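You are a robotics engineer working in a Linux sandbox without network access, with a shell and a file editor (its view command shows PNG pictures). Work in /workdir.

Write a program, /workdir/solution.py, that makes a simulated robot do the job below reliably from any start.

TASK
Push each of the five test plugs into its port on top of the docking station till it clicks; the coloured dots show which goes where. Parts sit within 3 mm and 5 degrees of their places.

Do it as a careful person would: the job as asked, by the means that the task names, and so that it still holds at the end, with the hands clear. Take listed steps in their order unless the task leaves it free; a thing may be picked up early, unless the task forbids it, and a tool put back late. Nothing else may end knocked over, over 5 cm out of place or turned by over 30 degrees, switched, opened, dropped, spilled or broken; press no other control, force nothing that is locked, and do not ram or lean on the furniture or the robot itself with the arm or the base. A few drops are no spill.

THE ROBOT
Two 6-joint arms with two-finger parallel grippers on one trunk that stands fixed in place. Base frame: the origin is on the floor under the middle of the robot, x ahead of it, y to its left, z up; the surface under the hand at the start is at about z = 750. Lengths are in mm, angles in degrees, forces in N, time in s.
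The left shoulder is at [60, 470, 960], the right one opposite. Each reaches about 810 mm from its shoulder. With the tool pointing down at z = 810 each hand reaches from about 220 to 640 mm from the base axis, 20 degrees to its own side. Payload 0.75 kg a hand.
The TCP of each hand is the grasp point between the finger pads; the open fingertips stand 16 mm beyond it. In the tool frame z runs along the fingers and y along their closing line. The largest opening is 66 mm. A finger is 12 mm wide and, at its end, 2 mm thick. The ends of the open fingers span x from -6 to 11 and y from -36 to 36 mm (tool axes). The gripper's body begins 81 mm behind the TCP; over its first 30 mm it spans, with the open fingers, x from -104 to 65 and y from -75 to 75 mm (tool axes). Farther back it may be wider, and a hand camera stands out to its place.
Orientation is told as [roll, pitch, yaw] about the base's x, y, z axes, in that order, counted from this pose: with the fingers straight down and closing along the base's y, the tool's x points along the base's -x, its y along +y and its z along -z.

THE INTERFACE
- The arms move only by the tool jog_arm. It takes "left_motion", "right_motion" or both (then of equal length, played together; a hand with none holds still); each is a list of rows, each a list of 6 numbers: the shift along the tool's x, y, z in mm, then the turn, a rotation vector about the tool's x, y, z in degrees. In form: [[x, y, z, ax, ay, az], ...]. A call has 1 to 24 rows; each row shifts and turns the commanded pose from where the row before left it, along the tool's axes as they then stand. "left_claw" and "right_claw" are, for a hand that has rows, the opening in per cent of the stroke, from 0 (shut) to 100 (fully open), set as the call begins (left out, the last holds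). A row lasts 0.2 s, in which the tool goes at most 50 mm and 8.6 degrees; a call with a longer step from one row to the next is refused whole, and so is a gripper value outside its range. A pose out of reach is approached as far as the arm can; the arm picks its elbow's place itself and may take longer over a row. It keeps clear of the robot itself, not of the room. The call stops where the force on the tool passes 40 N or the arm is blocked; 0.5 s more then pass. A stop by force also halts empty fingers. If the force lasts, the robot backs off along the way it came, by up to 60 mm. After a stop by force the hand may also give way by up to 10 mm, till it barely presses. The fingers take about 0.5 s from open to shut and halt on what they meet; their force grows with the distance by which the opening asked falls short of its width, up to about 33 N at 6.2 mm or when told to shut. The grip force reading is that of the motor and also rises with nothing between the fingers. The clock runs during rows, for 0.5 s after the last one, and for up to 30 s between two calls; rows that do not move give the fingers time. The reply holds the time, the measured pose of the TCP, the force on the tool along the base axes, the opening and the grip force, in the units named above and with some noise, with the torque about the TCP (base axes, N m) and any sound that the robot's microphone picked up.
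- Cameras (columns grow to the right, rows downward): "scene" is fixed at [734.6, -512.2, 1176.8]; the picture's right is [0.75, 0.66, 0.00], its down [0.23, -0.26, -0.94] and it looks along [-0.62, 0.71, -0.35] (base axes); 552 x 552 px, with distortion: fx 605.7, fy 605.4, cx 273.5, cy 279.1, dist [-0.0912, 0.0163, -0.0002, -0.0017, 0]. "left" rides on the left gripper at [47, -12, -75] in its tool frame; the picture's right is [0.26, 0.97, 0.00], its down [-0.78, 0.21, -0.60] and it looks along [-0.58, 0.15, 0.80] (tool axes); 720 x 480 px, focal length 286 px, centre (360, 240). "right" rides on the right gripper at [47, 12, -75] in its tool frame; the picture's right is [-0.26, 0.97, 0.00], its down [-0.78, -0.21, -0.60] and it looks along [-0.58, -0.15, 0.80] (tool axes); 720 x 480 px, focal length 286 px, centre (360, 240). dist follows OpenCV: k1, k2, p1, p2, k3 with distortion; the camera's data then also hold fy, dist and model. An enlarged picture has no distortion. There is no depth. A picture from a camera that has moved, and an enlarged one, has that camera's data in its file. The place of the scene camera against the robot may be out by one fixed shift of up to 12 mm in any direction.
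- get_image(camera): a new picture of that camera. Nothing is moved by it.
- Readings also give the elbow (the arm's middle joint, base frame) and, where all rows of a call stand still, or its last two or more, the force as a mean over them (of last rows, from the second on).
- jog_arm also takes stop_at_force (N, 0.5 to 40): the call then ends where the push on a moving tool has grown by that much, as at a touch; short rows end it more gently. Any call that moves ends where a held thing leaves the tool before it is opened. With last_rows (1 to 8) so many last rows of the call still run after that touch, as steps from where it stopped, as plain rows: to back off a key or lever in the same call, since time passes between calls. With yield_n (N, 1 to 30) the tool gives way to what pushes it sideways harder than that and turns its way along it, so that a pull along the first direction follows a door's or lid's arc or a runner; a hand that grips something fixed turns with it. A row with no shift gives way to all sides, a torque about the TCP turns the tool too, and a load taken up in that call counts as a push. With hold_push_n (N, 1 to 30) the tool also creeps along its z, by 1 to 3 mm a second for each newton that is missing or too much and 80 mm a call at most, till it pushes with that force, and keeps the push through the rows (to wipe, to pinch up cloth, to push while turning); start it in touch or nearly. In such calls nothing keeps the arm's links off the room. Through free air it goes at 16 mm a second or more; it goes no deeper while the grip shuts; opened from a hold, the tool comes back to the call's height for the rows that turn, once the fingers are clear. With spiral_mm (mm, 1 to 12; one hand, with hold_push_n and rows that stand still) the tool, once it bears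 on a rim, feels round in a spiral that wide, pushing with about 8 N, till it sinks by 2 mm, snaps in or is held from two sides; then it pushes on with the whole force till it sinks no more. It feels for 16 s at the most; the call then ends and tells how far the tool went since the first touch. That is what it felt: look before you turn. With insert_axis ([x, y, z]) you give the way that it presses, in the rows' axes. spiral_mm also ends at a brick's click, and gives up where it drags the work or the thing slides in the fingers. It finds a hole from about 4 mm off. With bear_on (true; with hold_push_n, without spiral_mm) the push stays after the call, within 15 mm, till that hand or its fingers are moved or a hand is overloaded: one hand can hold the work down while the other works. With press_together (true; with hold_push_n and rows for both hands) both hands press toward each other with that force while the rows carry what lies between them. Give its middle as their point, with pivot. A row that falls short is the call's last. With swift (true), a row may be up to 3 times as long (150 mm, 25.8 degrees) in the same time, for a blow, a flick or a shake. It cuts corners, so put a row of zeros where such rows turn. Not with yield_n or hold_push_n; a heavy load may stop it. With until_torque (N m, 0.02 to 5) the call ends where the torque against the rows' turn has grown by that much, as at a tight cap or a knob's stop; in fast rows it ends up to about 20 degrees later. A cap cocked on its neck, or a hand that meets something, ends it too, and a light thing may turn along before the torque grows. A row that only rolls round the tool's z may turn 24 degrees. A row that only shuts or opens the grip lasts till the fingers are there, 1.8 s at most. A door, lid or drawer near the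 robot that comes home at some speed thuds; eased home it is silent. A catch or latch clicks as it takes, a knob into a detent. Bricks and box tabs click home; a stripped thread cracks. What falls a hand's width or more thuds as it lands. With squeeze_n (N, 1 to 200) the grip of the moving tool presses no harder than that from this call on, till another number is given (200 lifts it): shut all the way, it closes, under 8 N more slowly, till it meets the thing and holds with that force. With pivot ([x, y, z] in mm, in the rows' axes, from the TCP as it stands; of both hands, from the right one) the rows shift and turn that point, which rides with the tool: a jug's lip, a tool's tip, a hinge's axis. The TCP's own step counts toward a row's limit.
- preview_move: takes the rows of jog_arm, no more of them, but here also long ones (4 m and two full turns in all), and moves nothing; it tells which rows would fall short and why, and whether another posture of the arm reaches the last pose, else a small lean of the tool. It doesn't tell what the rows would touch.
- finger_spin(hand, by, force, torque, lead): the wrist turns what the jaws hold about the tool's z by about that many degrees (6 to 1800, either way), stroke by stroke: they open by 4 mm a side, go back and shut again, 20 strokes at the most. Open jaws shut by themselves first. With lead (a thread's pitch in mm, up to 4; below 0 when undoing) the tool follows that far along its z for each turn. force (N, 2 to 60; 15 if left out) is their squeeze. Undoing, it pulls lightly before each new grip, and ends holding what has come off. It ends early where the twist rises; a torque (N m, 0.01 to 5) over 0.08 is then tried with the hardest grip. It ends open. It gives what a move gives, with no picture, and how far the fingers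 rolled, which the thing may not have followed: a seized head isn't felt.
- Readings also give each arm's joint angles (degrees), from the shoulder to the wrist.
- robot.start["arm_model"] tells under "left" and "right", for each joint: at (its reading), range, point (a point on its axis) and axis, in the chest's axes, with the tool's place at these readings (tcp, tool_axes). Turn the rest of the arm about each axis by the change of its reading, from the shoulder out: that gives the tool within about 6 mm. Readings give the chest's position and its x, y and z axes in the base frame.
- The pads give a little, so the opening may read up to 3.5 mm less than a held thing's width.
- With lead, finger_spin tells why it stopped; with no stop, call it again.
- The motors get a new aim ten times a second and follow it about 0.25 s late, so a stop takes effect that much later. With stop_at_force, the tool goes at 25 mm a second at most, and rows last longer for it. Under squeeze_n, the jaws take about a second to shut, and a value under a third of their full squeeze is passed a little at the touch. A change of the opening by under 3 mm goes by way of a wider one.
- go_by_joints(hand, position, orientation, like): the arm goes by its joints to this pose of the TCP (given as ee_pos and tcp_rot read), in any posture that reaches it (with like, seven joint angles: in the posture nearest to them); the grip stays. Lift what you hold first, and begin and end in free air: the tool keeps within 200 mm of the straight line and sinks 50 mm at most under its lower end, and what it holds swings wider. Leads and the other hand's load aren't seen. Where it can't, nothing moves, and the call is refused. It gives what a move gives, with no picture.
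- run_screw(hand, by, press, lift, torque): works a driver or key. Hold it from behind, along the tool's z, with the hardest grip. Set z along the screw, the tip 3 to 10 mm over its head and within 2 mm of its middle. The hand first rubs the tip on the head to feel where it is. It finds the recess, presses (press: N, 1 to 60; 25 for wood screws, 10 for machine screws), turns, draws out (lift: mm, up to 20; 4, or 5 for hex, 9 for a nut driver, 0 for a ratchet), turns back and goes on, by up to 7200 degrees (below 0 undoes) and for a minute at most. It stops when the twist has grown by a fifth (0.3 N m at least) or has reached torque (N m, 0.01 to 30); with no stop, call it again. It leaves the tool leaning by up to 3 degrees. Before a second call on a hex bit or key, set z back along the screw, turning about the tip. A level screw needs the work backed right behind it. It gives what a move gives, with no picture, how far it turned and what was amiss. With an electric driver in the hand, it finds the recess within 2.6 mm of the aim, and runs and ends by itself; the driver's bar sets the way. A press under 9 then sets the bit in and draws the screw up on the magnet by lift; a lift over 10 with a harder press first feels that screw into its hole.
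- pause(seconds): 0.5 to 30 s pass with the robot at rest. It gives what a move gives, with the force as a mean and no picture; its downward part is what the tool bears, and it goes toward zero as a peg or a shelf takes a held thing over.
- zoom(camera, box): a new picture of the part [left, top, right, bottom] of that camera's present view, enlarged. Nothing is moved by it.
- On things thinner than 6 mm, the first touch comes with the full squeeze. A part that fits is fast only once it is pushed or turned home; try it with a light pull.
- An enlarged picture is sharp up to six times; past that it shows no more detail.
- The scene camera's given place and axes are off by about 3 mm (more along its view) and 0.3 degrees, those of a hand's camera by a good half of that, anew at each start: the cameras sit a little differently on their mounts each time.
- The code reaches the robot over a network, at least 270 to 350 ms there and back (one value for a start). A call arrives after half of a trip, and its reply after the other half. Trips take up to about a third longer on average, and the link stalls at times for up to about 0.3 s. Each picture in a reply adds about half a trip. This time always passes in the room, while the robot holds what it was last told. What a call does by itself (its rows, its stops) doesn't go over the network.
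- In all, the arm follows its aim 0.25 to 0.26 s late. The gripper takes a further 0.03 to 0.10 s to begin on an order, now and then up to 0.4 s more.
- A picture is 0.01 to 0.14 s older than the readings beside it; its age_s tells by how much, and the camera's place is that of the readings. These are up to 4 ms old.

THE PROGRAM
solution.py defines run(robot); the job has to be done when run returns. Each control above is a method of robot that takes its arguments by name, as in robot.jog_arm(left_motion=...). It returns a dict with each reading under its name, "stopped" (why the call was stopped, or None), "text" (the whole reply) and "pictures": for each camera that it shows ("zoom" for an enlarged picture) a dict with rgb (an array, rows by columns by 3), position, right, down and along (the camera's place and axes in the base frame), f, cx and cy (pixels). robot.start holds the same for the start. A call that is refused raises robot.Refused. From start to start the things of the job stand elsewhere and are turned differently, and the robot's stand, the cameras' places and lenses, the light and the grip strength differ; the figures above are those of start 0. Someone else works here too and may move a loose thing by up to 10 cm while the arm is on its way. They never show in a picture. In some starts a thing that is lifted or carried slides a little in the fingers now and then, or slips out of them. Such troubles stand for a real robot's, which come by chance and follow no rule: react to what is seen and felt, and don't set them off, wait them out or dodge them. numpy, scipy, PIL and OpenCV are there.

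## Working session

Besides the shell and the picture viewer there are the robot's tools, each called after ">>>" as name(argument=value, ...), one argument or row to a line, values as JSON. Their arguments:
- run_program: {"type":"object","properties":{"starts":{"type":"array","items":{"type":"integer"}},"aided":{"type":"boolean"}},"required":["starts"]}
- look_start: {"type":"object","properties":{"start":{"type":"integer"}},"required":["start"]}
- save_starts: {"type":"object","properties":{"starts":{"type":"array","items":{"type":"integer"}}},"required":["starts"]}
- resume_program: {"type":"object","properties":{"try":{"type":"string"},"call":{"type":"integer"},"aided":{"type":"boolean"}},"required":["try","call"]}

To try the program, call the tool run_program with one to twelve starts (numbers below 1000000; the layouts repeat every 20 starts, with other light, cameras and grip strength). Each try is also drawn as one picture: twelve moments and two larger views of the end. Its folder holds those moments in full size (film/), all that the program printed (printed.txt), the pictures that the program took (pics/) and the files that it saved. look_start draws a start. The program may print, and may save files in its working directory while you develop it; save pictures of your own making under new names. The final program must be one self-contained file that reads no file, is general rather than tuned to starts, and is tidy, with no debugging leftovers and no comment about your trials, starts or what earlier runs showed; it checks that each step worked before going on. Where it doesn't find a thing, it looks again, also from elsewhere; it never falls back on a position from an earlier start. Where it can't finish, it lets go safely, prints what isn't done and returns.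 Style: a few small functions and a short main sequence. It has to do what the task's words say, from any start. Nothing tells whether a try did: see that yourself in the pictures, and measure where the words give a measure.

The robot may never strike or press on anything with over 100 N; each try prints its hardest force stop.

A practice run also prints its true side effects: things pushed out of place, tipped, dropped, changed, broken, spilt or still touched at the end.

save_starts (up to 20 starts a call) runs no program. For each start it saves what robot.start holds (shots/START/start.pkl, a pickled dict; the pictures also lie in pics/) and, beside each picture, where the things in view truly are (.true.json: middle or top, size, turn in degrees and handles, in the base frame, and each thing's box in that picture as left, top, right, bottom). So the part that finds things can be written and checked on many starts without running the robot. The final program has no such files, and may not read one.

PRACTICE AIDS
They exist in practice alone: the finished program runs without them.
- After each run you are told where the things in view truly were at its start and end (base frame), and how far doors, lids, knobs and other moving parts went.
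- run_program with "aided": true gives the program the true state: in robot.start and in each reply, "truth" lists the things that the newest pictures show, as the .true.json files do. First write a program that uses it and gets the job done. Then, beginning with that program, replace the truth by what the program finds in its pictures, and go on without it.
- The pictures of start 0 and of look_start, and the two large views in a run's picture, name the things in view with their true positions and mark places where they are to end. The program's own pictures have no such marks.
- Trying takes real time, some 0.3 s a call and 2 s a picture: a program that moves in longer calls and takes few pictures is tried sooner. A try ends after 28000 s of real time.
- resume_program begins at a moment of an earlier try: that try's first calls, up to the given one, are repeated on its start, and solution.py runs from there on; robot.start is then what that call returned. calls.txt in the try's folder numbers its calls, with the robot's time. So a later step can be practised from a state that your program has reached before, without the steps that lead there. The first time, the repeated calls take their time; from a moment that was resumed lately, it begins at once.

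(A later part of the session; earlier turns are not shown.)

```bash
cd /workdir; cat src/p2_see.py
```

```text
# ---------------------------------------------------------------- pictures

class View:
    """A picture with the pose of its camera."""

    def __init__(self, picture, pose):
        self.rgb = np.asarray(picture["rgb"])
        self.f = picture["f"]
        self.centre = np.array([picture["cx"], picture["cy"]]) - 0.5
        self.pose = pose
        smooth = cv2.GaussianBlur(self.rgb.astype(np.float32) / 255, (0, 0), 0.7)
        self.hsv = cv2.cvtColor(smooth, cv2.COLOR_RGB2HSV)
        self.cache, self.screens = {}, {}

    @property
    def eye(self):
        return self.pose[:3, 3]

    def project(self, points):
        c = (points - self.eye) @ self.pose[:3, :3]
        return c[..., :2] / np.maximum(c[..., 2:], 1.0) * self.f + self.centre

    def ray(self, uv):
        d = (np.asarray(uv, float) - self.centre) / self.f
        return np.concatenate([d, np.ones(d.shape[:-1] + (1,))], -1) @ self.pose[:3, :3].T

    def at_height(self, uv, z):
        d = self.ray(uv)
        return self.eye + d * (z - self.eye[2]) / np.minimum(d[..., 2:], -1e-3)

    def scale(self, point):
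        """Pixels per mm at the point."""
        return self.f / max((point - self.eye) @ self.pose[:3, 2], 1.0)

    def sample(self, image, points):
        uv = self.project(points)
        return map_coordinates(image, [uv[..., 1], uv[..., 0]], output=float, order=1)

    def inside(self, uv, margin=4):
        return ((uv > margin) & (uv < np.array(self.rgb.shape[1::-1]) - 1 - margin)).all(-1)

    def screen(self, name, parts):
        """Notes a thing that may be in the way, by the corners of its convex parts."""
        self.screens[name] = [ConvexHull(part) for part in parts]

    def hidden(self, points, owner=None):
        """Which of the points, that belong to the owner, are out of the picture or behind another thing."""
        hulls = [hull for name, parts in self.screens.items() if name != owner for hull in parts]
        return ~self.inside(self.project(points)) | blocked(self.eye, points, hulls)

    def across(self, points, normals):
        """For edges in the planes through the eye with these normals: their pixels, their normals
        in the picture and the pixels per mm across them."""
        n = normals @ self.pose[:3, :2]
        depth = np.maximum((points - self.eye) @ self.pose[:3, 2], 1.0)
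        return self.project(points), unit(n), self.f / depth / np.maximum(norm(n, axis=1), 0.1)


def silhouette(uv, size):
    hull = cv2.convexHull(np.round(uv * 16).astype(np.int32))
    return cv2.fillConvexPoly(np.zeros(size, np.uint8), hull, 255, cv2.LINE_AA, 4).astype(np.float32) / 255


def camera_pose(picture):
    axes = np.array([picture["right"], picture["down"], picture["along"]]).T
    return frame(Rotation.from_matrix(axes).as_matrix(), picture["position"])


def profiles(image, uv, normals, reach):
    """Samples the image every half pixel along the normals."""
    s = np.arange(-2 * reach - 5, 2 * reach + 5, 0.5)
    at = uv[:, None] + s[:, None] * normals[:, None]
    return s, map_coordinates(image, [at[..., 1], at[..., 0]], output=float, order=1, mode="nearest")


def peaks(response, s, reach, gate=1.0):
    """The place and the height of the best peak near the middle of each profile."""
    rows = np.arange(len(response))
    i = (response * gate * np.exp(-0.5 * (s / reach) ** 2)).argmax(1)
    height = (response * gate)[rows, i]
    for _ in range(3):
        i = np.clip(i, 2, len(s) - 3)
        i = i + np.stack([response[rows, i + k] for k in (-1, 0, 1)]).argmax(0) - 1
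    a, b, c = (response[rows, i + k] for k in (-1, 0, 1))
    place = s[i] + 0.5 * np.clip(0.5 * (a - c) / np.minimum(a - 2 * b + c, -1e-9), -1, 1)
    return place, height * (abs(place) < 2 * reach)


# Edge points of a model, found in a picture: each lies `miss` mm off along its normal, and a
# pixel there is 1 / scale mm. Blur makes bright edges (`swell`) seem to stand further out.
Edges = namedtuple("Edges", "points normals miss scale swell")


def fit_pose(measure, pose, spread, reaches, noise=0.35, prior=None, axes=np.eye(4)):
    """Moves the pose until the edges that measure(pose, reach) finds lie on the model. `spread`
    is how far it may stray from the prior (else from where it began), about and along the axes.
    Returns the pose, the number of edge points that fit and their information matrix."""
    prior = pose if prior is None else prior
    stiff = np.kron(np.eye(2), axes[:3, :3].T) / np.array(spread, float)[:, None]
    stiff = np.block([[stiff.T @ stiff, np.zeros((6, 1))], [np.zeros(6), 1 / 0.3 ** 2]])
    for reach in reaches:
        e = measure(pose, reach)
        if len(e.miss) < 12:
            return pose, 0, stiff[:6, :6]
        J = np.c_[np.radians(np.cross(e.points - pose[:3, 3], e.normals)), e.normals]
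        J = np.c_[J * e.scale[:, None], e.swell]
        step, astray = np.zeros(7), np.r_[gap(pose, prior), 0]
        for width in np.geomspace(max(reach * np.median(e.scale), 1), 2 * noise, 8):
            left = e.miss * e.scale - J @ step
            weight = 0.25 / noise ** 2 / (1 + (left / width) ** 2) ** 2
            info = J.T @ (J * weight[:, None]) + stiff
            step = np.linalg.solve(info, J.T @ (weight * e.miss * e.scale) - stiff @ astray)
        pose = nudged(pose, step[:6])
    return pose, int((abs(left) < 2.5 * noise).sum()), inv(inv(info)[:6, :6])


def colour_mask(view, name, least):
    h, s, v = view.hsv.transpose(2, 0, 1)
    if name == "white":
        return (s < 0.2) & (v > 0.35)
    hue, width, _ = KINDS[name].colour
    return (abs((h - hue + 180) % 360 - 180) < min(width, 35)) & (s > least) & (v > 0.12)


def blobs(mask, least):
    """The outlines of the patches of a mask."""
    found = cv2.findContours(mask.astype(np.uint8), cv2.RETR_LIST, cv2.CHAIN_APPROX_NONE)[0]
    return [c[:, 0].astype(np.float32) for c in found if cv2.contourArea(c, True) < -least]


# ---------------------------------------------------------------- the dock

DOT_X, DOT_RADIUS, RIM_Z = -10.4, 3.56, 0.33
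LABEL_X, LABEL_Z = -15.0, (-5.4, -31.8)


def dock_marks():
    """Rows of point, outward normal, face normal, and 1 for a thin line or 0 for an edge."""
    marks = []
    for name, kind in KINDS.items():
        (hx, hy), y = kind.rim, kind.port_y
        for n in circle(20):
            marks.append([*(n * DOT_RADIUS + [DOT_X, y, 0]), *n, *UP, 0])
            if name == "white":
                marks.append([*(n * hx + [0, y, RIM_Z]), *n, *UP, 1])
        for s in (-1, 1) if name != "white" else ():
            marks += [[s * hx, y + t, RIM_Z, s, 0, 0, *UP, 1] for t in np.linspace(1.2 - hy, hy - 1.2, 9)]
            marks += [[t, y + s * hy, RIM_Z, 0, s, 0, *UP, 1] for t in np.linspace(1.2 - hx, hx - 1.2, 4)]
    for y, (z, s) in itertools.product(np.linspace(-107, 107, 23), zip(LABEL_Z, (1, -1))):
        marks.append([LABEL_X, y, z, 0, 0, s, -1, 0, 0, 0])
    return np.array(marks, float)


DOCK_MARKS = dock_marks()


def dock_edges(view, dock, reach):
    points = apply(dock, DOCK_MARKS[:, :3])
    out, face = (DOCK_MARKS[:, k:k + 3] @ dock[:3, :3].T for k in (3, 6))
    sight = unit(points - view.eye)
    normals = unit(np.cross(np.cross(out, face), sight))
    normals *= np.sign((normals * out).sum(1))[:, None]
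    uv, n, scale = view.across(points, normals)
    seen = ~view.hidden(points, "dock") & ((sight * face).sum(1) < -0.17)
    size = np.median(scale[seen]) if seen.any() else 1.0
    reach, line, blur = max(reach * size, 1.2), DOCK_MARKS[:, 9] > 0, max(1.4, 0.5 * size)
    s, grey = profiles(view.rgb.max(2), uv, n, reach)
    ridge = -gaussian_filter1d(grey, blur, order=2) * blur ** 2 * 3
    edge = -gaussian_filter1d(grey, 1.6, order=1) * 1.6
    place, height = peaks(np.where(line[:, None], ridge, edge), s, reach)
    seen &= height > 0.15 * (np.percentile(grey, 25, axis=1) + 15)
    return Edges(points[seen], normals[seen], (place / scale)[seen], scale[seen], ~line[seen])


def dot_spots(view, z):
    """Round patches of the dots' size and colours, as (name, place at height z)."""
    value = view.hsv[..., 2]
    bright = value > 0.7 * cv2.dilate(value, np.ones((7, 7)))
    spots = []
    for name in KINDS:
        for outline in blobs(colour_mask(view, name, 0.3) & bright, 3):
            flat = view.at_height(outline, z)
            middle, sides, _ = cv2.minAreaRect(flat[:, :2].astype(np.float32))
            if 3.5 < min(sides) and max(sides) < 11:
                spots.append((name, np.r_[middle, z]))
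    return spots


def dock_guesses(view, expected, slack):
    """Level poses of the dock that put several dots on patches of their colours, best first."""
    spots = dot_spots(view, expected[2, 3])
    guesses = {}
    for (a, p), (b, q) in itertools.combinations(spots, 2):
        if a == b or not 0.8 < norm(p - q) / abs(KINDS[a].port_y - KINDS[b].port_y) < 1.25:
            continue
        pitch = (p - q) / (KINDS[a].port_y - KINDS[b].port_y)
        middle = p - pitch * KINDS[a].port_y
        hits = [i for i, (c, r) in enumerate(spots) if norm(middle + pitch * KINDS[c].port_y - r) < 5]
        y = unit(pitch)
        pose = frame(np.c_[np.cross(y, UP), y, UP], middle) @ shift(x=-DOT_X)
        if norm(gap(pose, expected)) < slack:
            guesses[tuple(hits)] = pose
    best = sorted(guesses, key=len, reverse=True)[:5]
    return [(guesses[hits], [spots[i] for i in hits]) for hits in best]


def fit_dock(view, pose, spread, reaches, prior=None):
    return fit_pose(lambda T, reach: dock_edges(view, T, reach), pose, spread, reaches, prior=prior)


def find_dock(view, expected, slack):
    """The dock's pose as this picture shows it and its information matrix, or None."""
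    fits = [fit_dock(view, expected, (2, 2, 2, 5, 5, 5), (3, 2, 1, 0.5, 0.4))]
    for pose, spots in dock_guesses(view, expected, slack):
        dots = np.array([[DOT_X, KINDS[name].port_y, 0] for name, _ in spots])
        uv = view.project(np.array([p for _, p in spots]))
        step = least_squares(lambda x: np.r_[(view.project(apply(nudged(pose, x), dots)) - uv).ravel(),
                                             x[:3] / 3, x[3:] / 10], np.zeros(6)).x
        fits.append(fit_dock(view, nudged(pose, step), (4, 4, 4, 10, 10, 10), (1.5, 1, 0.6, 0.4)))
    pose, count, info = max(fits, key=lambda fit: fit[1])
    return (pose, info) if count >= 60 else None


def refit_dock(view, dock):
    """The dock's pose from a close view of as little as one port, or None."""
    spread = 0.4, 0.4, 1.2, 4, 4, max((view.eye[2] - dock[2, 3]) / 60, 1.2)
    fits = [fit_dock(view, shift(*step) @ dock, spread, (2.5, 1.5, 1, 0.5, 0.4), dock) for step in [(0, 0, 0), *4.5 * circle(6)]]
    pose, count, _ = max(fits, key=lambda fit: fit[1])
    trace('   port', count, [f[1] for f in fits], gap(pose, dock))  #D
    return pose if count >= 24 else None
```

```bash
cd /workdir; cat src/p2b_plug.py src/p3_arm.py
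```

```text
# ---------------------------------------------------------------- the plugs

ROUNDING, RING_Z, NOWHERE = 1.2, 22.0, 1000.0


def body_core(name):
    """Points whose hull, grown by ROUNDING, is the plug's body."""
    w, t, length = np.array(KINDS[name].body) - 2 * ROUNDING
    if name == "white":
        rings = (w / 2 - 1.2, 0), (w / 2, 1.5), (w / 2, length)
        return np.vstack([circle(36) * r + UP * (z + ROUNDING) for r, z in rings])
    return corners(box([-w / 2, -t / 2, ROUNDING], [w / 2, t / 2, length + ROUNDING]))


def tip_core(name):
    w, t, length = KINDS[name].tip
    if name == "white":
        return np.vstack([circle(12) * w / 2, circle(12) * w / 2 - UP * (length - 1)])
    return corners(box([-w / 2, -t / 2, 1 - length], [w / 2, t / 2, 0]))


def outline(view, core, grown):
    """Points on the outline of the core's hull, about a mm apart, and their outward normals."""
    a = core[cv2.convexHull(view.project(core).astype(np.float32), returnPoints=False).ravel()]
    b = np.roll(a, -1, axis=0)
    normals = unit(np.cross(a - view.eye, b - view.eye))
    normals *= np.sign(((a - core.mean(0)) * normals).sum(1))[:, None]
    ends = np.r_[0, np.cumsum(norm(b - a, axis=1))]
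    at = np.arange(0.4, ends[-1], 0.8)
    i = np.searchsorted(ends, at) - 1
    return a[i] + unit(b - a)[i] * (at - ends[i])[:, None] + grown * normals[i], normals[i]


def likeness(view, name):
    """From 0 to 1, how well each pixel has the plug's colour."""
    if name not in view.cache:
        h, s, v = view.hsv.transpose(2, 0, 1)
        if name == "white":
            view.cache[name] = np.clip((0.3 - s) / 0.14, 0, 1) * np.clip((v - 0.2) / 0.25, 0, 1)
        else:
            hue, width, least = KINDS[name].colour
            near = np.clip(2.5 - 2 * abs((h - hue + 180) % 360 - 180) / width, 0, 1)
            view.cache[name] = near * np.clip((s / least - 1) / 0.7, 0, 1) * np.clip((v - 0.05) / 0.08, 0, 1)
    return view.cache[name]


def filled(view, name, point):
    """The likeness with the lettering and any glare closed over, for a plug near this point."""
    scale = min(int(view.scale(point)), 12)
    if (name, scale) not in view.cache:
        like = likeness(view, name)
        if name != "white":
            glare = np.clip((view.hsv[..., 2] - 0.8) / 0.1, 0, 1)
            like = np.maximum(like, glare * cv2.morphologyEx(like, cv2.MORPH_CLOSE, np.ones((scale * 24 + 1,) * 2)))
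        kernel = cv2.getStructuringElement(cv2.MORPH_ELLIPSE, (scale * 4 + 1,) * 2)
        view.cache[name, scale] = cv2.morphologyEx(like, cv2.MORPH_CLOSE, kernel)
    return view.cache[name, scale]


def contrast_edges(view, points, normals, reach, colour=None):
    """The strongest changes of colour across the given edges; with `colour`, those that lead out of it."""
    uv, n, scale = view.across(points, normals)
    reach = max(reach * np.median(scale), 1.5)
    s = profiles(view.rgb[..., 0], uv, n, reach)[0]
    rgb = np.stack([profiles(view.rgb[..., k], uv, n, reach)[1] for k in range(3)])
    change = norm(gaussian_filter1d(rgb, 2.0, order=1), axis=0) * 2.0
    gate = 1 / (change + 10)
    if colour is not None:
        like = gaussian_filter1d(profiles(colour, uv, n, reach)[1], 2.0)
        gate *= np.clip(np.roll(like, 6, axis=1) - np.roll(like, -6, axis=1), 0, 1)
    gate[:, :6] = gate[:, -6:] = 0
    place, height = peaks(change, s, reach, gate)
    return Edges(points, normals, np.where(height > (0.3 if colour is None else 0.1), place / scale, NOWHERE), scale, np.ones(len(uv)))


def ring_edges(view, pose, reach):
    """The white plug's dark ring."""
    out = circle(48) @ pose[:3, :3].T
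    points = apply(pose, circle(48) * KINDS["white"].body[0] / 2 + UP * RING_Z)
    sight = unit(points - view.eye)
    normals = unit(np.cross(np.cross(out, pose[:3, 2]), sight))
    uv, n, scale = view.across(points, normals)
    blur = 1.7 * np.median(scale)
    reach = max(reach * np.median(scale), 1.5)
    s, grey = profiles(view.rgb[..., 1], uv, n, reach + blur / 2)
    place, height = peaks(gaussian_filter1d(np.log(grey + 20), blur, order=2) * blur ** 2, s, reach)
    edges = Edges(points, normals, np.where(height > 0.12, place / scale, NOWHERE), scale, np.zeros(len(uv)))
    return some(edges, (sight * out).sum(1) < -0.45)


def some(edges, which):
    return Edges(*(column[which] for column in edges))


def joined(parts):
    return Edges(*(np.concatenate(column) for column in zip(*parts)))


def plug_edges(view, name, pose, reach, shaded):
    """The plug's edges that should show. In the shade of the hand, the white one has no colour to go by."""
    colour = None if shaded and name == "white" else filled(view, name, pose[:3, 3])
    parts = [contrast_edges(view, *outline(view, apply(pose, body_core(name)), ROUNDING), reach, colour)]
    if name == "white":
        pin = contrast_edges(view, *outline(view, apply(pose, tip_core(name)), 0), reach)
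        along = apply(inv(pose), pin.points)[:, 2]
        parts += [ring_edges(view, pose, reach), some(pin, (along < -3) & (along > 3 - KINDS[name].tip[2]))]
    edges = joined(parts)
    return some(edges, ~view.hidden(edges.points, name))


def resting_poses(name, floor):
    """The ways in which the plug can stand or lie on the table, in the rack or on top of the dock."""
    (w, t, length), tip = KINDS[name].body, KINDS[name].tip[2]
    standing = shift(z=tip / 2 if floor > TABLE_Z else RACK_HEIGHT if name in RACK_SLOTS else tip)
    flat, edgewise = shift(z=t / 2) @ spin(x=90), shift(z=w / 2) @ spin(y=90)
    if name == "white":
        rests = [spin(z=yaw) @ flat for yaw in range(0, 180, 10)] + [standing if floor > TABLE_Z else shift(z=length) @ spin(x=180)]
    else:
        rests = [spin(z=yaw) @ rest for rest in (standing, flat, edgewise) for yaw in range(0, 180, 15)]
    return [shift(z=floor) @ rest for rest in rests]


def lying(pose):
    return abs(pose[2, 2]) < 0.7


def underside(name, pose):
    return min(apply(pose, body_core(name))[:, 2].min() - ROUNDING, apply(pose, tip_core(name))[:, 2].min())


def body_middle(name, pose):
    return apply(pose, [0, 0, KINDS[name].body[2] / 2])


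def matches(view, name, point, floor, slack):
    """Resting poses within `slack` mm of the point with how well they cover the plug's colour, best first."""
    centre, k, half = view.project(point), 1.5 / view.scale(point), 40
    far = half + int(1.5 * slack)
    colour = cv2.warpAffine(filled(view, name, point), np.c_[np.eye(2) * k, far - k * centre], (2 * far + 1,) * 2)
    found = []
    for rest in resting_poses(name, floor):
        middle = body_middle(name, rest)
        pose = shift(*view.at_height(centre, middle[2]) - middle) @ rest
        uv = view.project(outline(view, apply(pose, body_core(name)), ROUNDING)[0])
        inner = silhouette((uv - centre) * k + half, (2 * half + 1,) * 2)
        band = cv2.dilate(inner, np.ones((9, 9))) - inner
        scores = cv2.matchTemplate(colour, inner / (inner.sum() + 1) - band / (band.sum() + 1), cv2.TM_CCORR)
        _, score, _, at = cv2.minMaxLoc(scores)
        found.append((score, shift(*view.at_height(centre + (np.array(at) + half - far) / k, middle[2]) - middle) @ rest))
    return sorted(found, key=lambda match: -match[0])


def markings(view, name, pose):
    """How well the picture bears out which faces are the lettered wide ones and which end has the tip."""
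    (w, t, length), (tip_w, tip_t, tip) = KINDS[name].body, KINDS[name].tip
    eye, score = apply(inv(pose), view.eye), 0.0
    a, b = (g.ravel() for g in np.meshgrid(np.linspace(-0.3, 0.3, 9), np.linspace(0.15, 0.85, 21)))
    faces = (np.c_[w / 2 * np.sign(eye[0]) + 0 * a, a * t, b * length], -abs(unit(eye)[0])), \
            (np.c_[a * w, t / 2 * np.sign(eye[1]) + 0 * a, b * length], abs(unit(eye)[1]))
    for points, weight in faces if name != "white" else ():
        rgb = np.array([view.sample(view.rgb[..., k], apply(pose, points)) for k in range(3)])
        lettered = rgb.min(0).std() / (rgb.max(0).mean() + 5)
        score += (abs(weight) > 0.15) * 2.5 * weight * (min(lettered, 0.2) - 0.09)
    if pose[2, 2] > 0.7:
        return score
    around = outline(view, apply(pose, tip_core(name)), 2.5)[0]
    metal, beside = (view.sample(likeness(view, "white"), points).mean() for points in (
        apply(pose, np.c_[a * tip_w, a * tip_t, -(0.3 + 0.7 * b) * tip]), around[np.argsort(around @ pose[:3, 2])[:len(around) // 2]]))
    return score + 0.4 * (metal - 0.4) - 0.35 * beside


def fit_plug(views, name, pose, spread, reaches, visible, shaded=False, **options):
    """The fitted pose, and the share of the plug's edges that the pictures bear out; at least the
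    share `visible` of an outline is expected to show."""
    def measure(pose, reach):
        return joined([plug_edges(view, name, pose, reach, shaded) for view in views])

    pose = fit_pose(measure, pose, spread, reaches, 0.6, **options)[0]
    edges = measure(pose, reaches[-1])
    off = edges.miss * edges.scale
    whole = len(outline(views[0], apply(pose, body_core(name)), ROUNDING)[0]) + 42 * (name == "white")
    return pose, (abs(off - np.median(np.r_[off[abs(off) < 2], 0]) * edges.swell) < 1.5).sum() / max(len(off), visible * whole)


def find_plug(view, name, point, floor, slack, known=None):
    """How sure the picture is of the plug near the point, and its pose there. A known pose is favoured."""
    guesses, fits = [], []
    for score, pose in matches(view, name, point, floor, slack)[:16]:
        if score > 0.3 and len(guesses) < 4 and all(norm(gap(pose, other) * [1, 1, 1, 0, 0, 2]) > 20 for other in guesses):
            guesses.append(pose)
    guesses += [pose @ spin(z=90) for pose in guesses if name == "green"]
    guesses += [pose @ shift(z=KINDS[name].body[2]) @ spin(x=180) for pose in guesses if lying(pose)]
    if known is not None:
        guesses += [shift(*body_middle(name, pose) - body_middle(name, known)) @ known for pose in guesses[:1]] + [known]
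    for guess in guesses:
        for tilt in (0.8, 10) if lying(guess) else (1.0,):
            spread = tilt, tilt, 10, 6, 6, 2.5 + tilt / 3 + 2 * (floor > TABLE_Z)
            pose, share = fit_plug([view], name, guess, spread, (2, 1.5, 1, 0.6, 0.5), 0.8)
            alike = known is not None and norm(gap(nearest_twin(name, pose, known), known)[:3]) < 12
            fits.append((share + markings(view, name, pose) - 0.02 * (tilt - 1) + 0.15 * alike, pose))
    score, pose = max(fits, key=lambda fit: fit[0], default=(0, None))
    trace('   find', name, score, pose is not None and pose[:3, 3], pose is not None and pose[:3, 2], np.array(sorted(f[0] for f in fits)[::-1][:5]))  #D
    return score, pose


def refit_plug(views, name, pose, spread, axes=np.eye(4)):
    """How sure the pictures are of a plug within about `spread` of the pose, about and along the axes; and its pose."""
    starts = [np.zeros(6)] + [sign * step for step in np.diag(spread) if step.max() >= 3.5 for sign in (1, -1)]
    fits = []
    for step in starts:
        guess = nudged(pose, np.kron(np.eye(2), axes[:3, :3]) @ step)
        found, share = fit_plug(views, name, guess, spread, (3, 2, 1.5, 1, 0.6, 0.5), 0.55, True, prior=pose, axes=axes)
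        fits.append((share, found))
        if share > 0.9:
            break
    share, found = max(fits, key=lambda fit: fit[0] - 0.01 * norm(gap(fit[1], pose)[3:]))
    trace('   refit', name, share, len(views), np.kron(np.eye(2), axes[:3, :3].T) @ gap(found, pose))  #D
    return share, found


def nearest_twin(name, pose, other):
    """Of the poses in which the plug looks the same, the one nearest to the other."""
    x, y = other[:3, 0] @ pose[:3, :2]
    return pose @ spin(z=np.degrees(np.arctan2(y, x)) if name == "white" else 180 * (x < 0))


def likely_places(view, name, grid, floor):
    """The points of a level grid, 2 mm apart, where something with the plug's colour and size shows; likeliest first."""
    colour = view.sample(likeness(view, name), grid).astype(np.float32)
    colour = cv2.morphologyEx(colour, cv2.MORPH_TOPHAT, np.ones((17, 17)))
    spot = cv2.GaussianBlur(colour, (0, 0), 2.5) - cv2.GaussianBlur(colour, (0, 0), 8)
    peak = (spot == cv2.dilate(spot, np.ones((11, 11)))) & (spot > 0.17)
    points = grid[peak][np.argsort(-spot[peak])]
    points = points[~view.hidden(points, "rack" if name in RACK_SLOTS else None)]
    fits = [matches(view, name, point, floor, 10)[0] for point in points[:12]]
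    trace('   places', name, [(round(s, 2), body_middle(name, p).round()) for s, p in fits])  #D
    return [body_middle(name, pose) for score, pose in sorted(fits, key=lambda fit: -fit[0])[:3] if score > 0.4]


def wooden(view, points):
    """Which of the points show as the wooden table top."""
    h, s, v = view.hsv.transpose(2, 0, 1)
    return (view.sample(((h > 5) & (h < 60) & (s > 0.12) & (v > 0.1)) * 1.0, points) > 0.5) & ~view.hidden(points)

# ---------------------------------------------------------------- the arms

JOINTS = [0, 1, 3, 4, 5, 6]
STIFFNESS = np.array([3800, 3800, 4400, 2600, 2600, 1500])  # N mm per degree
STROKE, MAX_STRETCH, TRAVEL_Z = 66.0, 599.0, 930.0
# The outline of an open finger as its camera sees it, in the tool's axes with y counted from the pad.
FINGER_EDGES = [((10.3, -0.3, 15.4), (-0.7, -0.25, 15.5)), ((-0.7, -0.25, 15.5), (-11.5, 2.8, -14.0)),
                ((8.8, 2.8, 15.7), (14.3, 17.3, -14.0))]


def shell(low, high, pitch):
    """Points on the faces of a box."""
    axes = [np.linspace(a, b, int((b - a) / pitch) + 2) for a, b in zip(low, high)]
    grid = np.stack(np.meshgrid(*axes), -1).reshape(-1, 3)
    return np.unique(grid[((grid == low) | (grid == high)).any(1)], axis=0)


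def finger_slice(z):
    back, front, thick = (np.interp(-z, [-16, 0, 14, 40, 55, 80], values) for values in (
        [-1, -6.5, -11.5, -21, -27, -20], [10.5, 12.5, 15, 23, 30, 20], [2.8, 10.5, 17, 26, 27, 27]))
    return shell([back, 0, z], [front, thick, z], 7 if z > -25 else 13)


FINGER = np.vstack([finger_slice(z) for z in (16, 12, 8, 4, 0, -6, -12, -20, -28, -36, -44, -52, -60, -70, -80)])
BODY_PARTS = [([-35, -77, -112], [35, 77, -80], 16), ([35, -22, -95], [68, 22, -68], 12),
              ([-114, -32, -152], [-58, 32, -103], 17), ([-38, -35, -240], [38, 35, -112], 26)]
BODY = np.vstack([shell(*part) for part in BODY_PARTS])


def finger(side, opening):
    return (FINGER + [0, opening / 2, 0]) * [1, side, 1]


def finger_tips(tool, opening):
    return [apply(tool, finger(side, opening)[FINGER[:, 2] > -45]) for side in (1, -1)]


def body_boxes(tool):
    return [box(low, high, tool) for low, high, _ in BODY_PARTS]


def finger_edges(view, tool, width, reach):
    points, normals = [], []
    for side, ends in itertools.product((1, -1), FINGER_EDGES):
        a, b, inside = apply(tool, (np.array([*ends, (2, 4, 0)]) + [0, width / 2, 0]) * [1, side, 1])
        n = unit(np.cross(a - view.eye, b - view.eye))
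        points += list(a + (b - a) * np.linspace(0.12, 0.88, 14)[:, None])
        normals += [n * np.sign((a - inside) @ n)] * 14
    dark = np.clip((0.4 - view.hsv[..., 1]) / 0.15, 0, 1) * np.clip((0.5 - view.hsv[..., 2]) / 0.15, 0, 1)
    return contrast_edges(view, np.array(points), np.array(normals), reach, dark)


def play(q):
    """How far the motors' aims are from the joints at rest: the middle of that range, and its half width.
    Both grow with the load on the shoulder."""
    load = np.sin(np.radians(q[1]))
    return np.array([0, -1.6 * load, 0, 0, 0, 0]), np.array([0.16, 0.88 + 0.58 * load, 0.33, 0.13, 0.16, 0.13])


class Chain:
    """The kinematics of one arm: three joints that place the wrist and three that turn it."""

    def __init__(self, model, chest):
        self.axes = unit(np.array(model["axis"])[JOINTS]) @ chest[:3, :3].T
        self.points = apply(chest, np.array(model["point"])[JOINTS])
        tool_axes = Rotation.from_matrix(np.array(model["tool_axes"]).T).as_matrix()
        self.tool = chest @ frame(tool_axes, model["tcp"])
        self.limits = np.array(model["range"])[JOINTS]
        self.axes, self.points, self.tool = self.links(-np.array(model["at"])[JOINTS])
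        self.shoulder, elbow, wrist = self.points[[1, 2, 4]]
        self.upper, self.fore = norm(elbow - self.shoulder), norm(wrist - elbow)
        self.wrist = apply(inv(self.tool), wrist)
        self.zero = self.arm_angles(self.links([0, 0, 90, 0, 0, 0])[1][4]) + [0, 0, 90]
        roll, pitch = self.axes[3:5]
        self.basis = Rotation.from_matrix(np.c_[roll, pitch, np.cross(roll, pitch)]).as_matrix()

    def links(self, q):
        T, axes, points = np.eye(4), [], []
        for axis, point, R in zip(self.axes, self.points, turn(self.axes * np.array(q)[:, None])):
            axes.append(T[:3, :3] @ axis)
            points.append(apply(T, point))
            T = T @ frame(R, point - R @ point)
        return np.array(axes), np.array(points), T @ self.tool

    def forward(self, q):
        return self.links(q)[2]

    def stretch(self, pose):
        """How far the wrist is from the shoulder."""
        return norm(apply(pose, self.wrist) - self.shoulder)

    def arm_angles(self, wrist):
        d, a, b = wrist - self.shoulder, self.upper, self.fore
        r = norm(d)
        lift, bend = np.arccos(np.clip([(a * a + r * r - b * b) / (2 * a * r),
                                        (a * a + b * b - r * r) / (2 * a * b)], -1, 1))
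        return np.degrees([np.arctan2(d[1], d[0]), np.arcsin(d[2] / r) + lift, bend])

    def inverse(self, pose):
        q = (self.arm_angles(apply(pose, self.wrist)) - self.zero) * [self.axes[0, 2], -1, -1]
        R = turn(self.axes[:3] * q[:, None])
        rest = (R[0] @ R[1] @ R[2]).T @ pose[:3, :3] @ self.tool[:3, :3].T
        return np.r_[q, Rotation.from_matrix(self.basis.T @ rest @ self.basis).as_euler("XYX", degrees=True)]


class Hand:
    """One arm with its gripper and camera. Its poses are the calibrated ones."""

    def __init__(self, robot, name):
        start = robot.start
        self.robot, self.name = robot, name
        self.side = 1 if name == "left" else -1
        self.chain = Chain(start["arm_model"][name], frame(np.array(start["chest axes"]).T, start["chest position"]))
        self.mount = self.stated_mount = inv(self.read_pose(start)) @ camera_pose(start["pictures"][name])
        self.errors = np.zeros(9)           # of the six joint readings and of the camera's place
        self.q = self.chain.inverse(self.read_pose(start))
        self.aim = self.q + play(self.q)[0]  # the joint angles that the motors strive for
        self.clicked = False
        self.width = start[name + "_width"]
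        self.held = None                    # the pose in the tool's frame of the plug that it holds

    def read_pose(self, reply):
        R = Rotation.from_euler("xyz", reply[self.name + "_tcp_rot"], degrees=True).as_matrix()
        return frame(R @ DOWN, reply[self.name + "_ee_pos"])

    @property
    def pose(self):
        return self.chain.forward(self.q + self.errors[:6])

    def camera(self, q, errors):
        return self.chain.forward(q + errors[:6]) @ shift(*errors[6:]) @ self.mount

    def joints_for(self, pose):
        return self.chain.inverse(pose) - self.errors[:6]

    def look(self, at=None, span=None):
        """A picture; if a point is given, enlarged to show `span` mm around it."""
        if at is None:
            picture = self.robot.get_image(camera=self.name)["pictures"][self.name]
        else:
            picture = self.robot.zoom(camera=self.name, box=self.zoom_box(at, span))["pictures"]["zoom"]
        self.q = self.chain.inverse(camera_pose(picture) @ inv(self.stated_mount))
        view = View(picture, self.camera(self.q, self.errors))
        view.picture = picture  #D
        return view

    def find_fingers(self):
        """Corrects the camera's place on the hand from where it sees the open fingers."""
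        view = self.look(apply(self.pose, [0, 0, 5]), 90)
        keep(self, view)  #D
        tool, count, _ = fit_pose(lambda T, reach: finger_edges(view, T, self.width, reach), self.pose,
                                  (0.15, 0.15, 0.15, 1.7, 1.3, 1.9), (3, 2, 1.5, 1, 0.7, 0.5), 0.5, axes=self.pose)
        trace('fingers', self.name, count, gap(inv(tool) @ view.pose, self.mount))  #D
        if count >= 40:
            self.mount = inv(tool) @ view.pose
        return count >= 40

    def zoom_box(self, point, span):
        whole = self.robot.start["pictures"][self.name]
        size = np.array(np.shape(whole["rgb"])[1::-1])
        c = apply(inv(self.camera(self.q, self.errors)), point)
        half = size / 2 * np.clip(span * whole["f"] / max(c[2], 1.0) / size[1], 1 / 6, 0.9)
        middle = np.clip(c[:2] / max(c[2], 1.0) * whole["f"] + [whole["cx"], whole["cy"]], half, size - half)
        return [int(round(x)) for x in np.r_[middle - half, middle + half]]

    def jog(self, rows, **options):
        """Tells why the call was stopped, if it was."""
        reply = self.robot.jog_arm(**{self.name + "_motion": rows}, **options)
        self.q, self.width = self.chain.inverse(self.read_pose(reply)), reply[self.name + "_width"]
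        self.clicked |= bool(re.search("heard:.*(snap|click)", reply["text"]))
        if reply["stopped"]:
            self.aim = self.q
        note(self, reply, len(rows), options)  #D
        return reply["stopped"]

    def steer(self, aims):
        """Takes the motors' aim through these joint angles, in a row each if that is allowed."""
        poses = [self.chain.forward(self.aim)]
        for self.aim in aims:
            poses += between(poses[-1], self.chain.forward(self.aim), 45, 8)
        rows = [np.r_[step[:3, 3], rotvec(step)].tolist() for step in inv(poses[:-1]) @ poses[1:]]
        for first in range(0, len(rows), 24):
            stopped = self.jog(rows[first:first + 24])
            if stopped:
                raise Failed(stopped)

    def follow(self, path):
        """Runs through joint angles, aiming ahead by what friction and sag hold back."""
        sag, friction = play(self.q)
        aims, last, turned, pull = [], self.q, self.q, np.clip((self.aim - sag - self.q) / friction, -1, 1)
        for q in path:
            moving = abs(q - last) > 0.04
            turned = np.where(moving & ((q - last) * pull < 0), last, turned)
            pull, last = np.where(moving, np.sign(q - last), pull), np.where(moving, q, last)
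            sag, friction = play(q)
            aims.append(q + sag + pull * friction)
        if aims:
            self.steer(aims)
            trace('      follow', self.name, 'xyz', gap(self.chain.forward(self.q), self.chain.forward(path[-1]))[3:], 'stretch', self.chain.stretch(self.pose))  #D
        sliding = (self.q - turned) * pull > 0.3
        self.aim = self.q + sag + np.where(sliding, pull * friction, np.clip(self.aim - sag - self.q, -friction, friction))

    def line(self, goal, pace=8.0):
        """Moves straight, `pace` mm a row."""
        self.follow([self.joints_for(pose) for pose in between(self.pose, goal, pace, 3)])

    def raised(self, pose, height):
        """The pose lifted to the height, and drawn in where the arm is too short for that."""
        pose = shift(z=max(height - pose[2, 3], 0)) @ pose
        inward = unit((self.chain.shoulder - pose[:3, 3]) * [1, 1, 0])
        return shift(*inward * max(self.chain.stretch(pose) - MAX_STRETCH, 0) * 1.1) @ pose

    def column(self, pose):
        """Joint angles from the pose up to the height of travel."""
        return [self.joints_for(self.raised(pose, z)) for z in np.arange(pose[2, 3], TRAVEL_Z + 5, 14)]

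    def rise(self):
        self.follow(self.column(self.pose)[1:])

    def swing(self, goal):
        """Goes to a far pose over the top of everything, gently at both ends."""
        self.rise()
        way = self.joints_for(self.raised(goal, TRAVEL_Z)) - self.q
        count = int((abs(way) / [2.0, 2.4, 3, 4, 4, 4.4]).max()) + 2
        ease = (1 - np.cos(np.pi * np.arange(1, count + 1) / count)) / 2
        poses = [self.chain.forward(self.q + self.errors[:6] + way * t) for t in ease]
        self.follow([self.joints_for(self.raised(pose, TRAVEL_Z - 10) if pose[2, 3] < TRAVEL_Z - 10 else pose) for pose in poses])
        self.follow(self.column(goal)[::-1])

    def settle(self, goal, point, across, along=3.0):
        """Moves to the goal, and corrects until this point of the tool is there: within so many mm
        across the vertical and along it."""
        for _ in range(5):
            self.line(goal, pace=5)
            miss = apply(goal, point) - apply(self.pose, point)
            trace('   miss', miss, gap(goal, self.pose)[:3])  #D
            if norm(miss[:2]) < across and abs(miss[2]) < along and norm(gap(goal, self.pose)[:3]) < 1.5:
                return

    def grip(self, opening, wait=3):
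        self.jog([[0.0] * 6] * wait, **{self.name + "_claw": float(np.clip(100 * opening / STROKE, 0, 100))})

    def give(self, point):
        """How far the motors' aim must lead the joints for each N that this point of the tool pushes
        down with, and where that shifts the aim of the point."""
        axes, points, tool = self.chain.links(self.q + self.errors[:6])
        levers = np.cross(axes, apply(tool, point) - points)
        angles = -levers[:, 2] / STIFFNESS
        return angles, np.radians(angles) @ levers

    def feel(self, way, spiral):
        """Creeps this way and feels round for a hole; tells whether it found one."""
        return bool(self.jog([[0.0] * 6] * 2, hold_push_n=10, spiral_mm=spiral, insert_axis=(way @ self.pose[:3, :3]).tolist()))

    def push(self, goal, point, force):
        """Pushes straight down at this point of the tool, which it keeps as near the goal as it can; then eases off."""
        q, angles = self.joints_for(goal), self.give(point)[0]
        sag, friction = play(q)
        aim = q + sag + force * angles + friction * np.clip(angles * 100, -1, 1)
        self.steer([*np.linspace(self.aim, aim, 9)[1:], aim])
        trace('   pushed', force, gap(self.pose, goal))  #D
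        self.steer(np.linspace(self.aim, self.q + sag, 4)[1:])


def calibrate(hands, sightings, dock):
    """Fits the hands' errors and the dock's place to all sightings of the dock; returns the dock and the misfit."""
    def unpack(x):
        return {hand: x[9 * i:9 * i + 9] for i, hand in enumerate(hands)}, nudged(dock, np.r_[0, 0, x[-4:]])

    def misfit(x):
        errors, place = unpack(x)
        seen = [weight @ gap(hand.camera(q, errors[hand]) @ in_camera, place) for hand, q, in_camera, weight in sightings]
        usual = [e / [1.5, 1.2, 2, 3, 2.5, 3.5, 0.4, 0.4, 0.4] for e in errors.values()]
        return np.concatenate(seen + usual + [[(place[2, 3] - TABLE_Z - DOCK_HEIGHT) / 1.0]])

    start = np.concatenate([hand.errors for hand in hands] + [np.zeros(4)])
    fit = least_squares(misfit, start, loss="soft_l1", f_scale=2.5)
    errors, dock = unpack(fit.x)
    for hand in hands:
        hand.errors = errors[hand]
    trace('calibrated', [h.errors for h in hands], dock[:3, 3], rotvec(dock), 'cost', fit.cost, len(sightings))  #D
    return dock, fit.cost


def sighting(hand, view, pose, info):
    """What calibrate needs of one fit of the dock, allowing for the arm's unmodelled play."""
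    spread = inv(info) + np.diag(np.square([0.2, 0.2, 0.2, 0.7, 0.7, 0.7]))
    return hand, hand.q, inv(view.pose) @ pose, np.linalg.cholesky(inv(spread)).T
```

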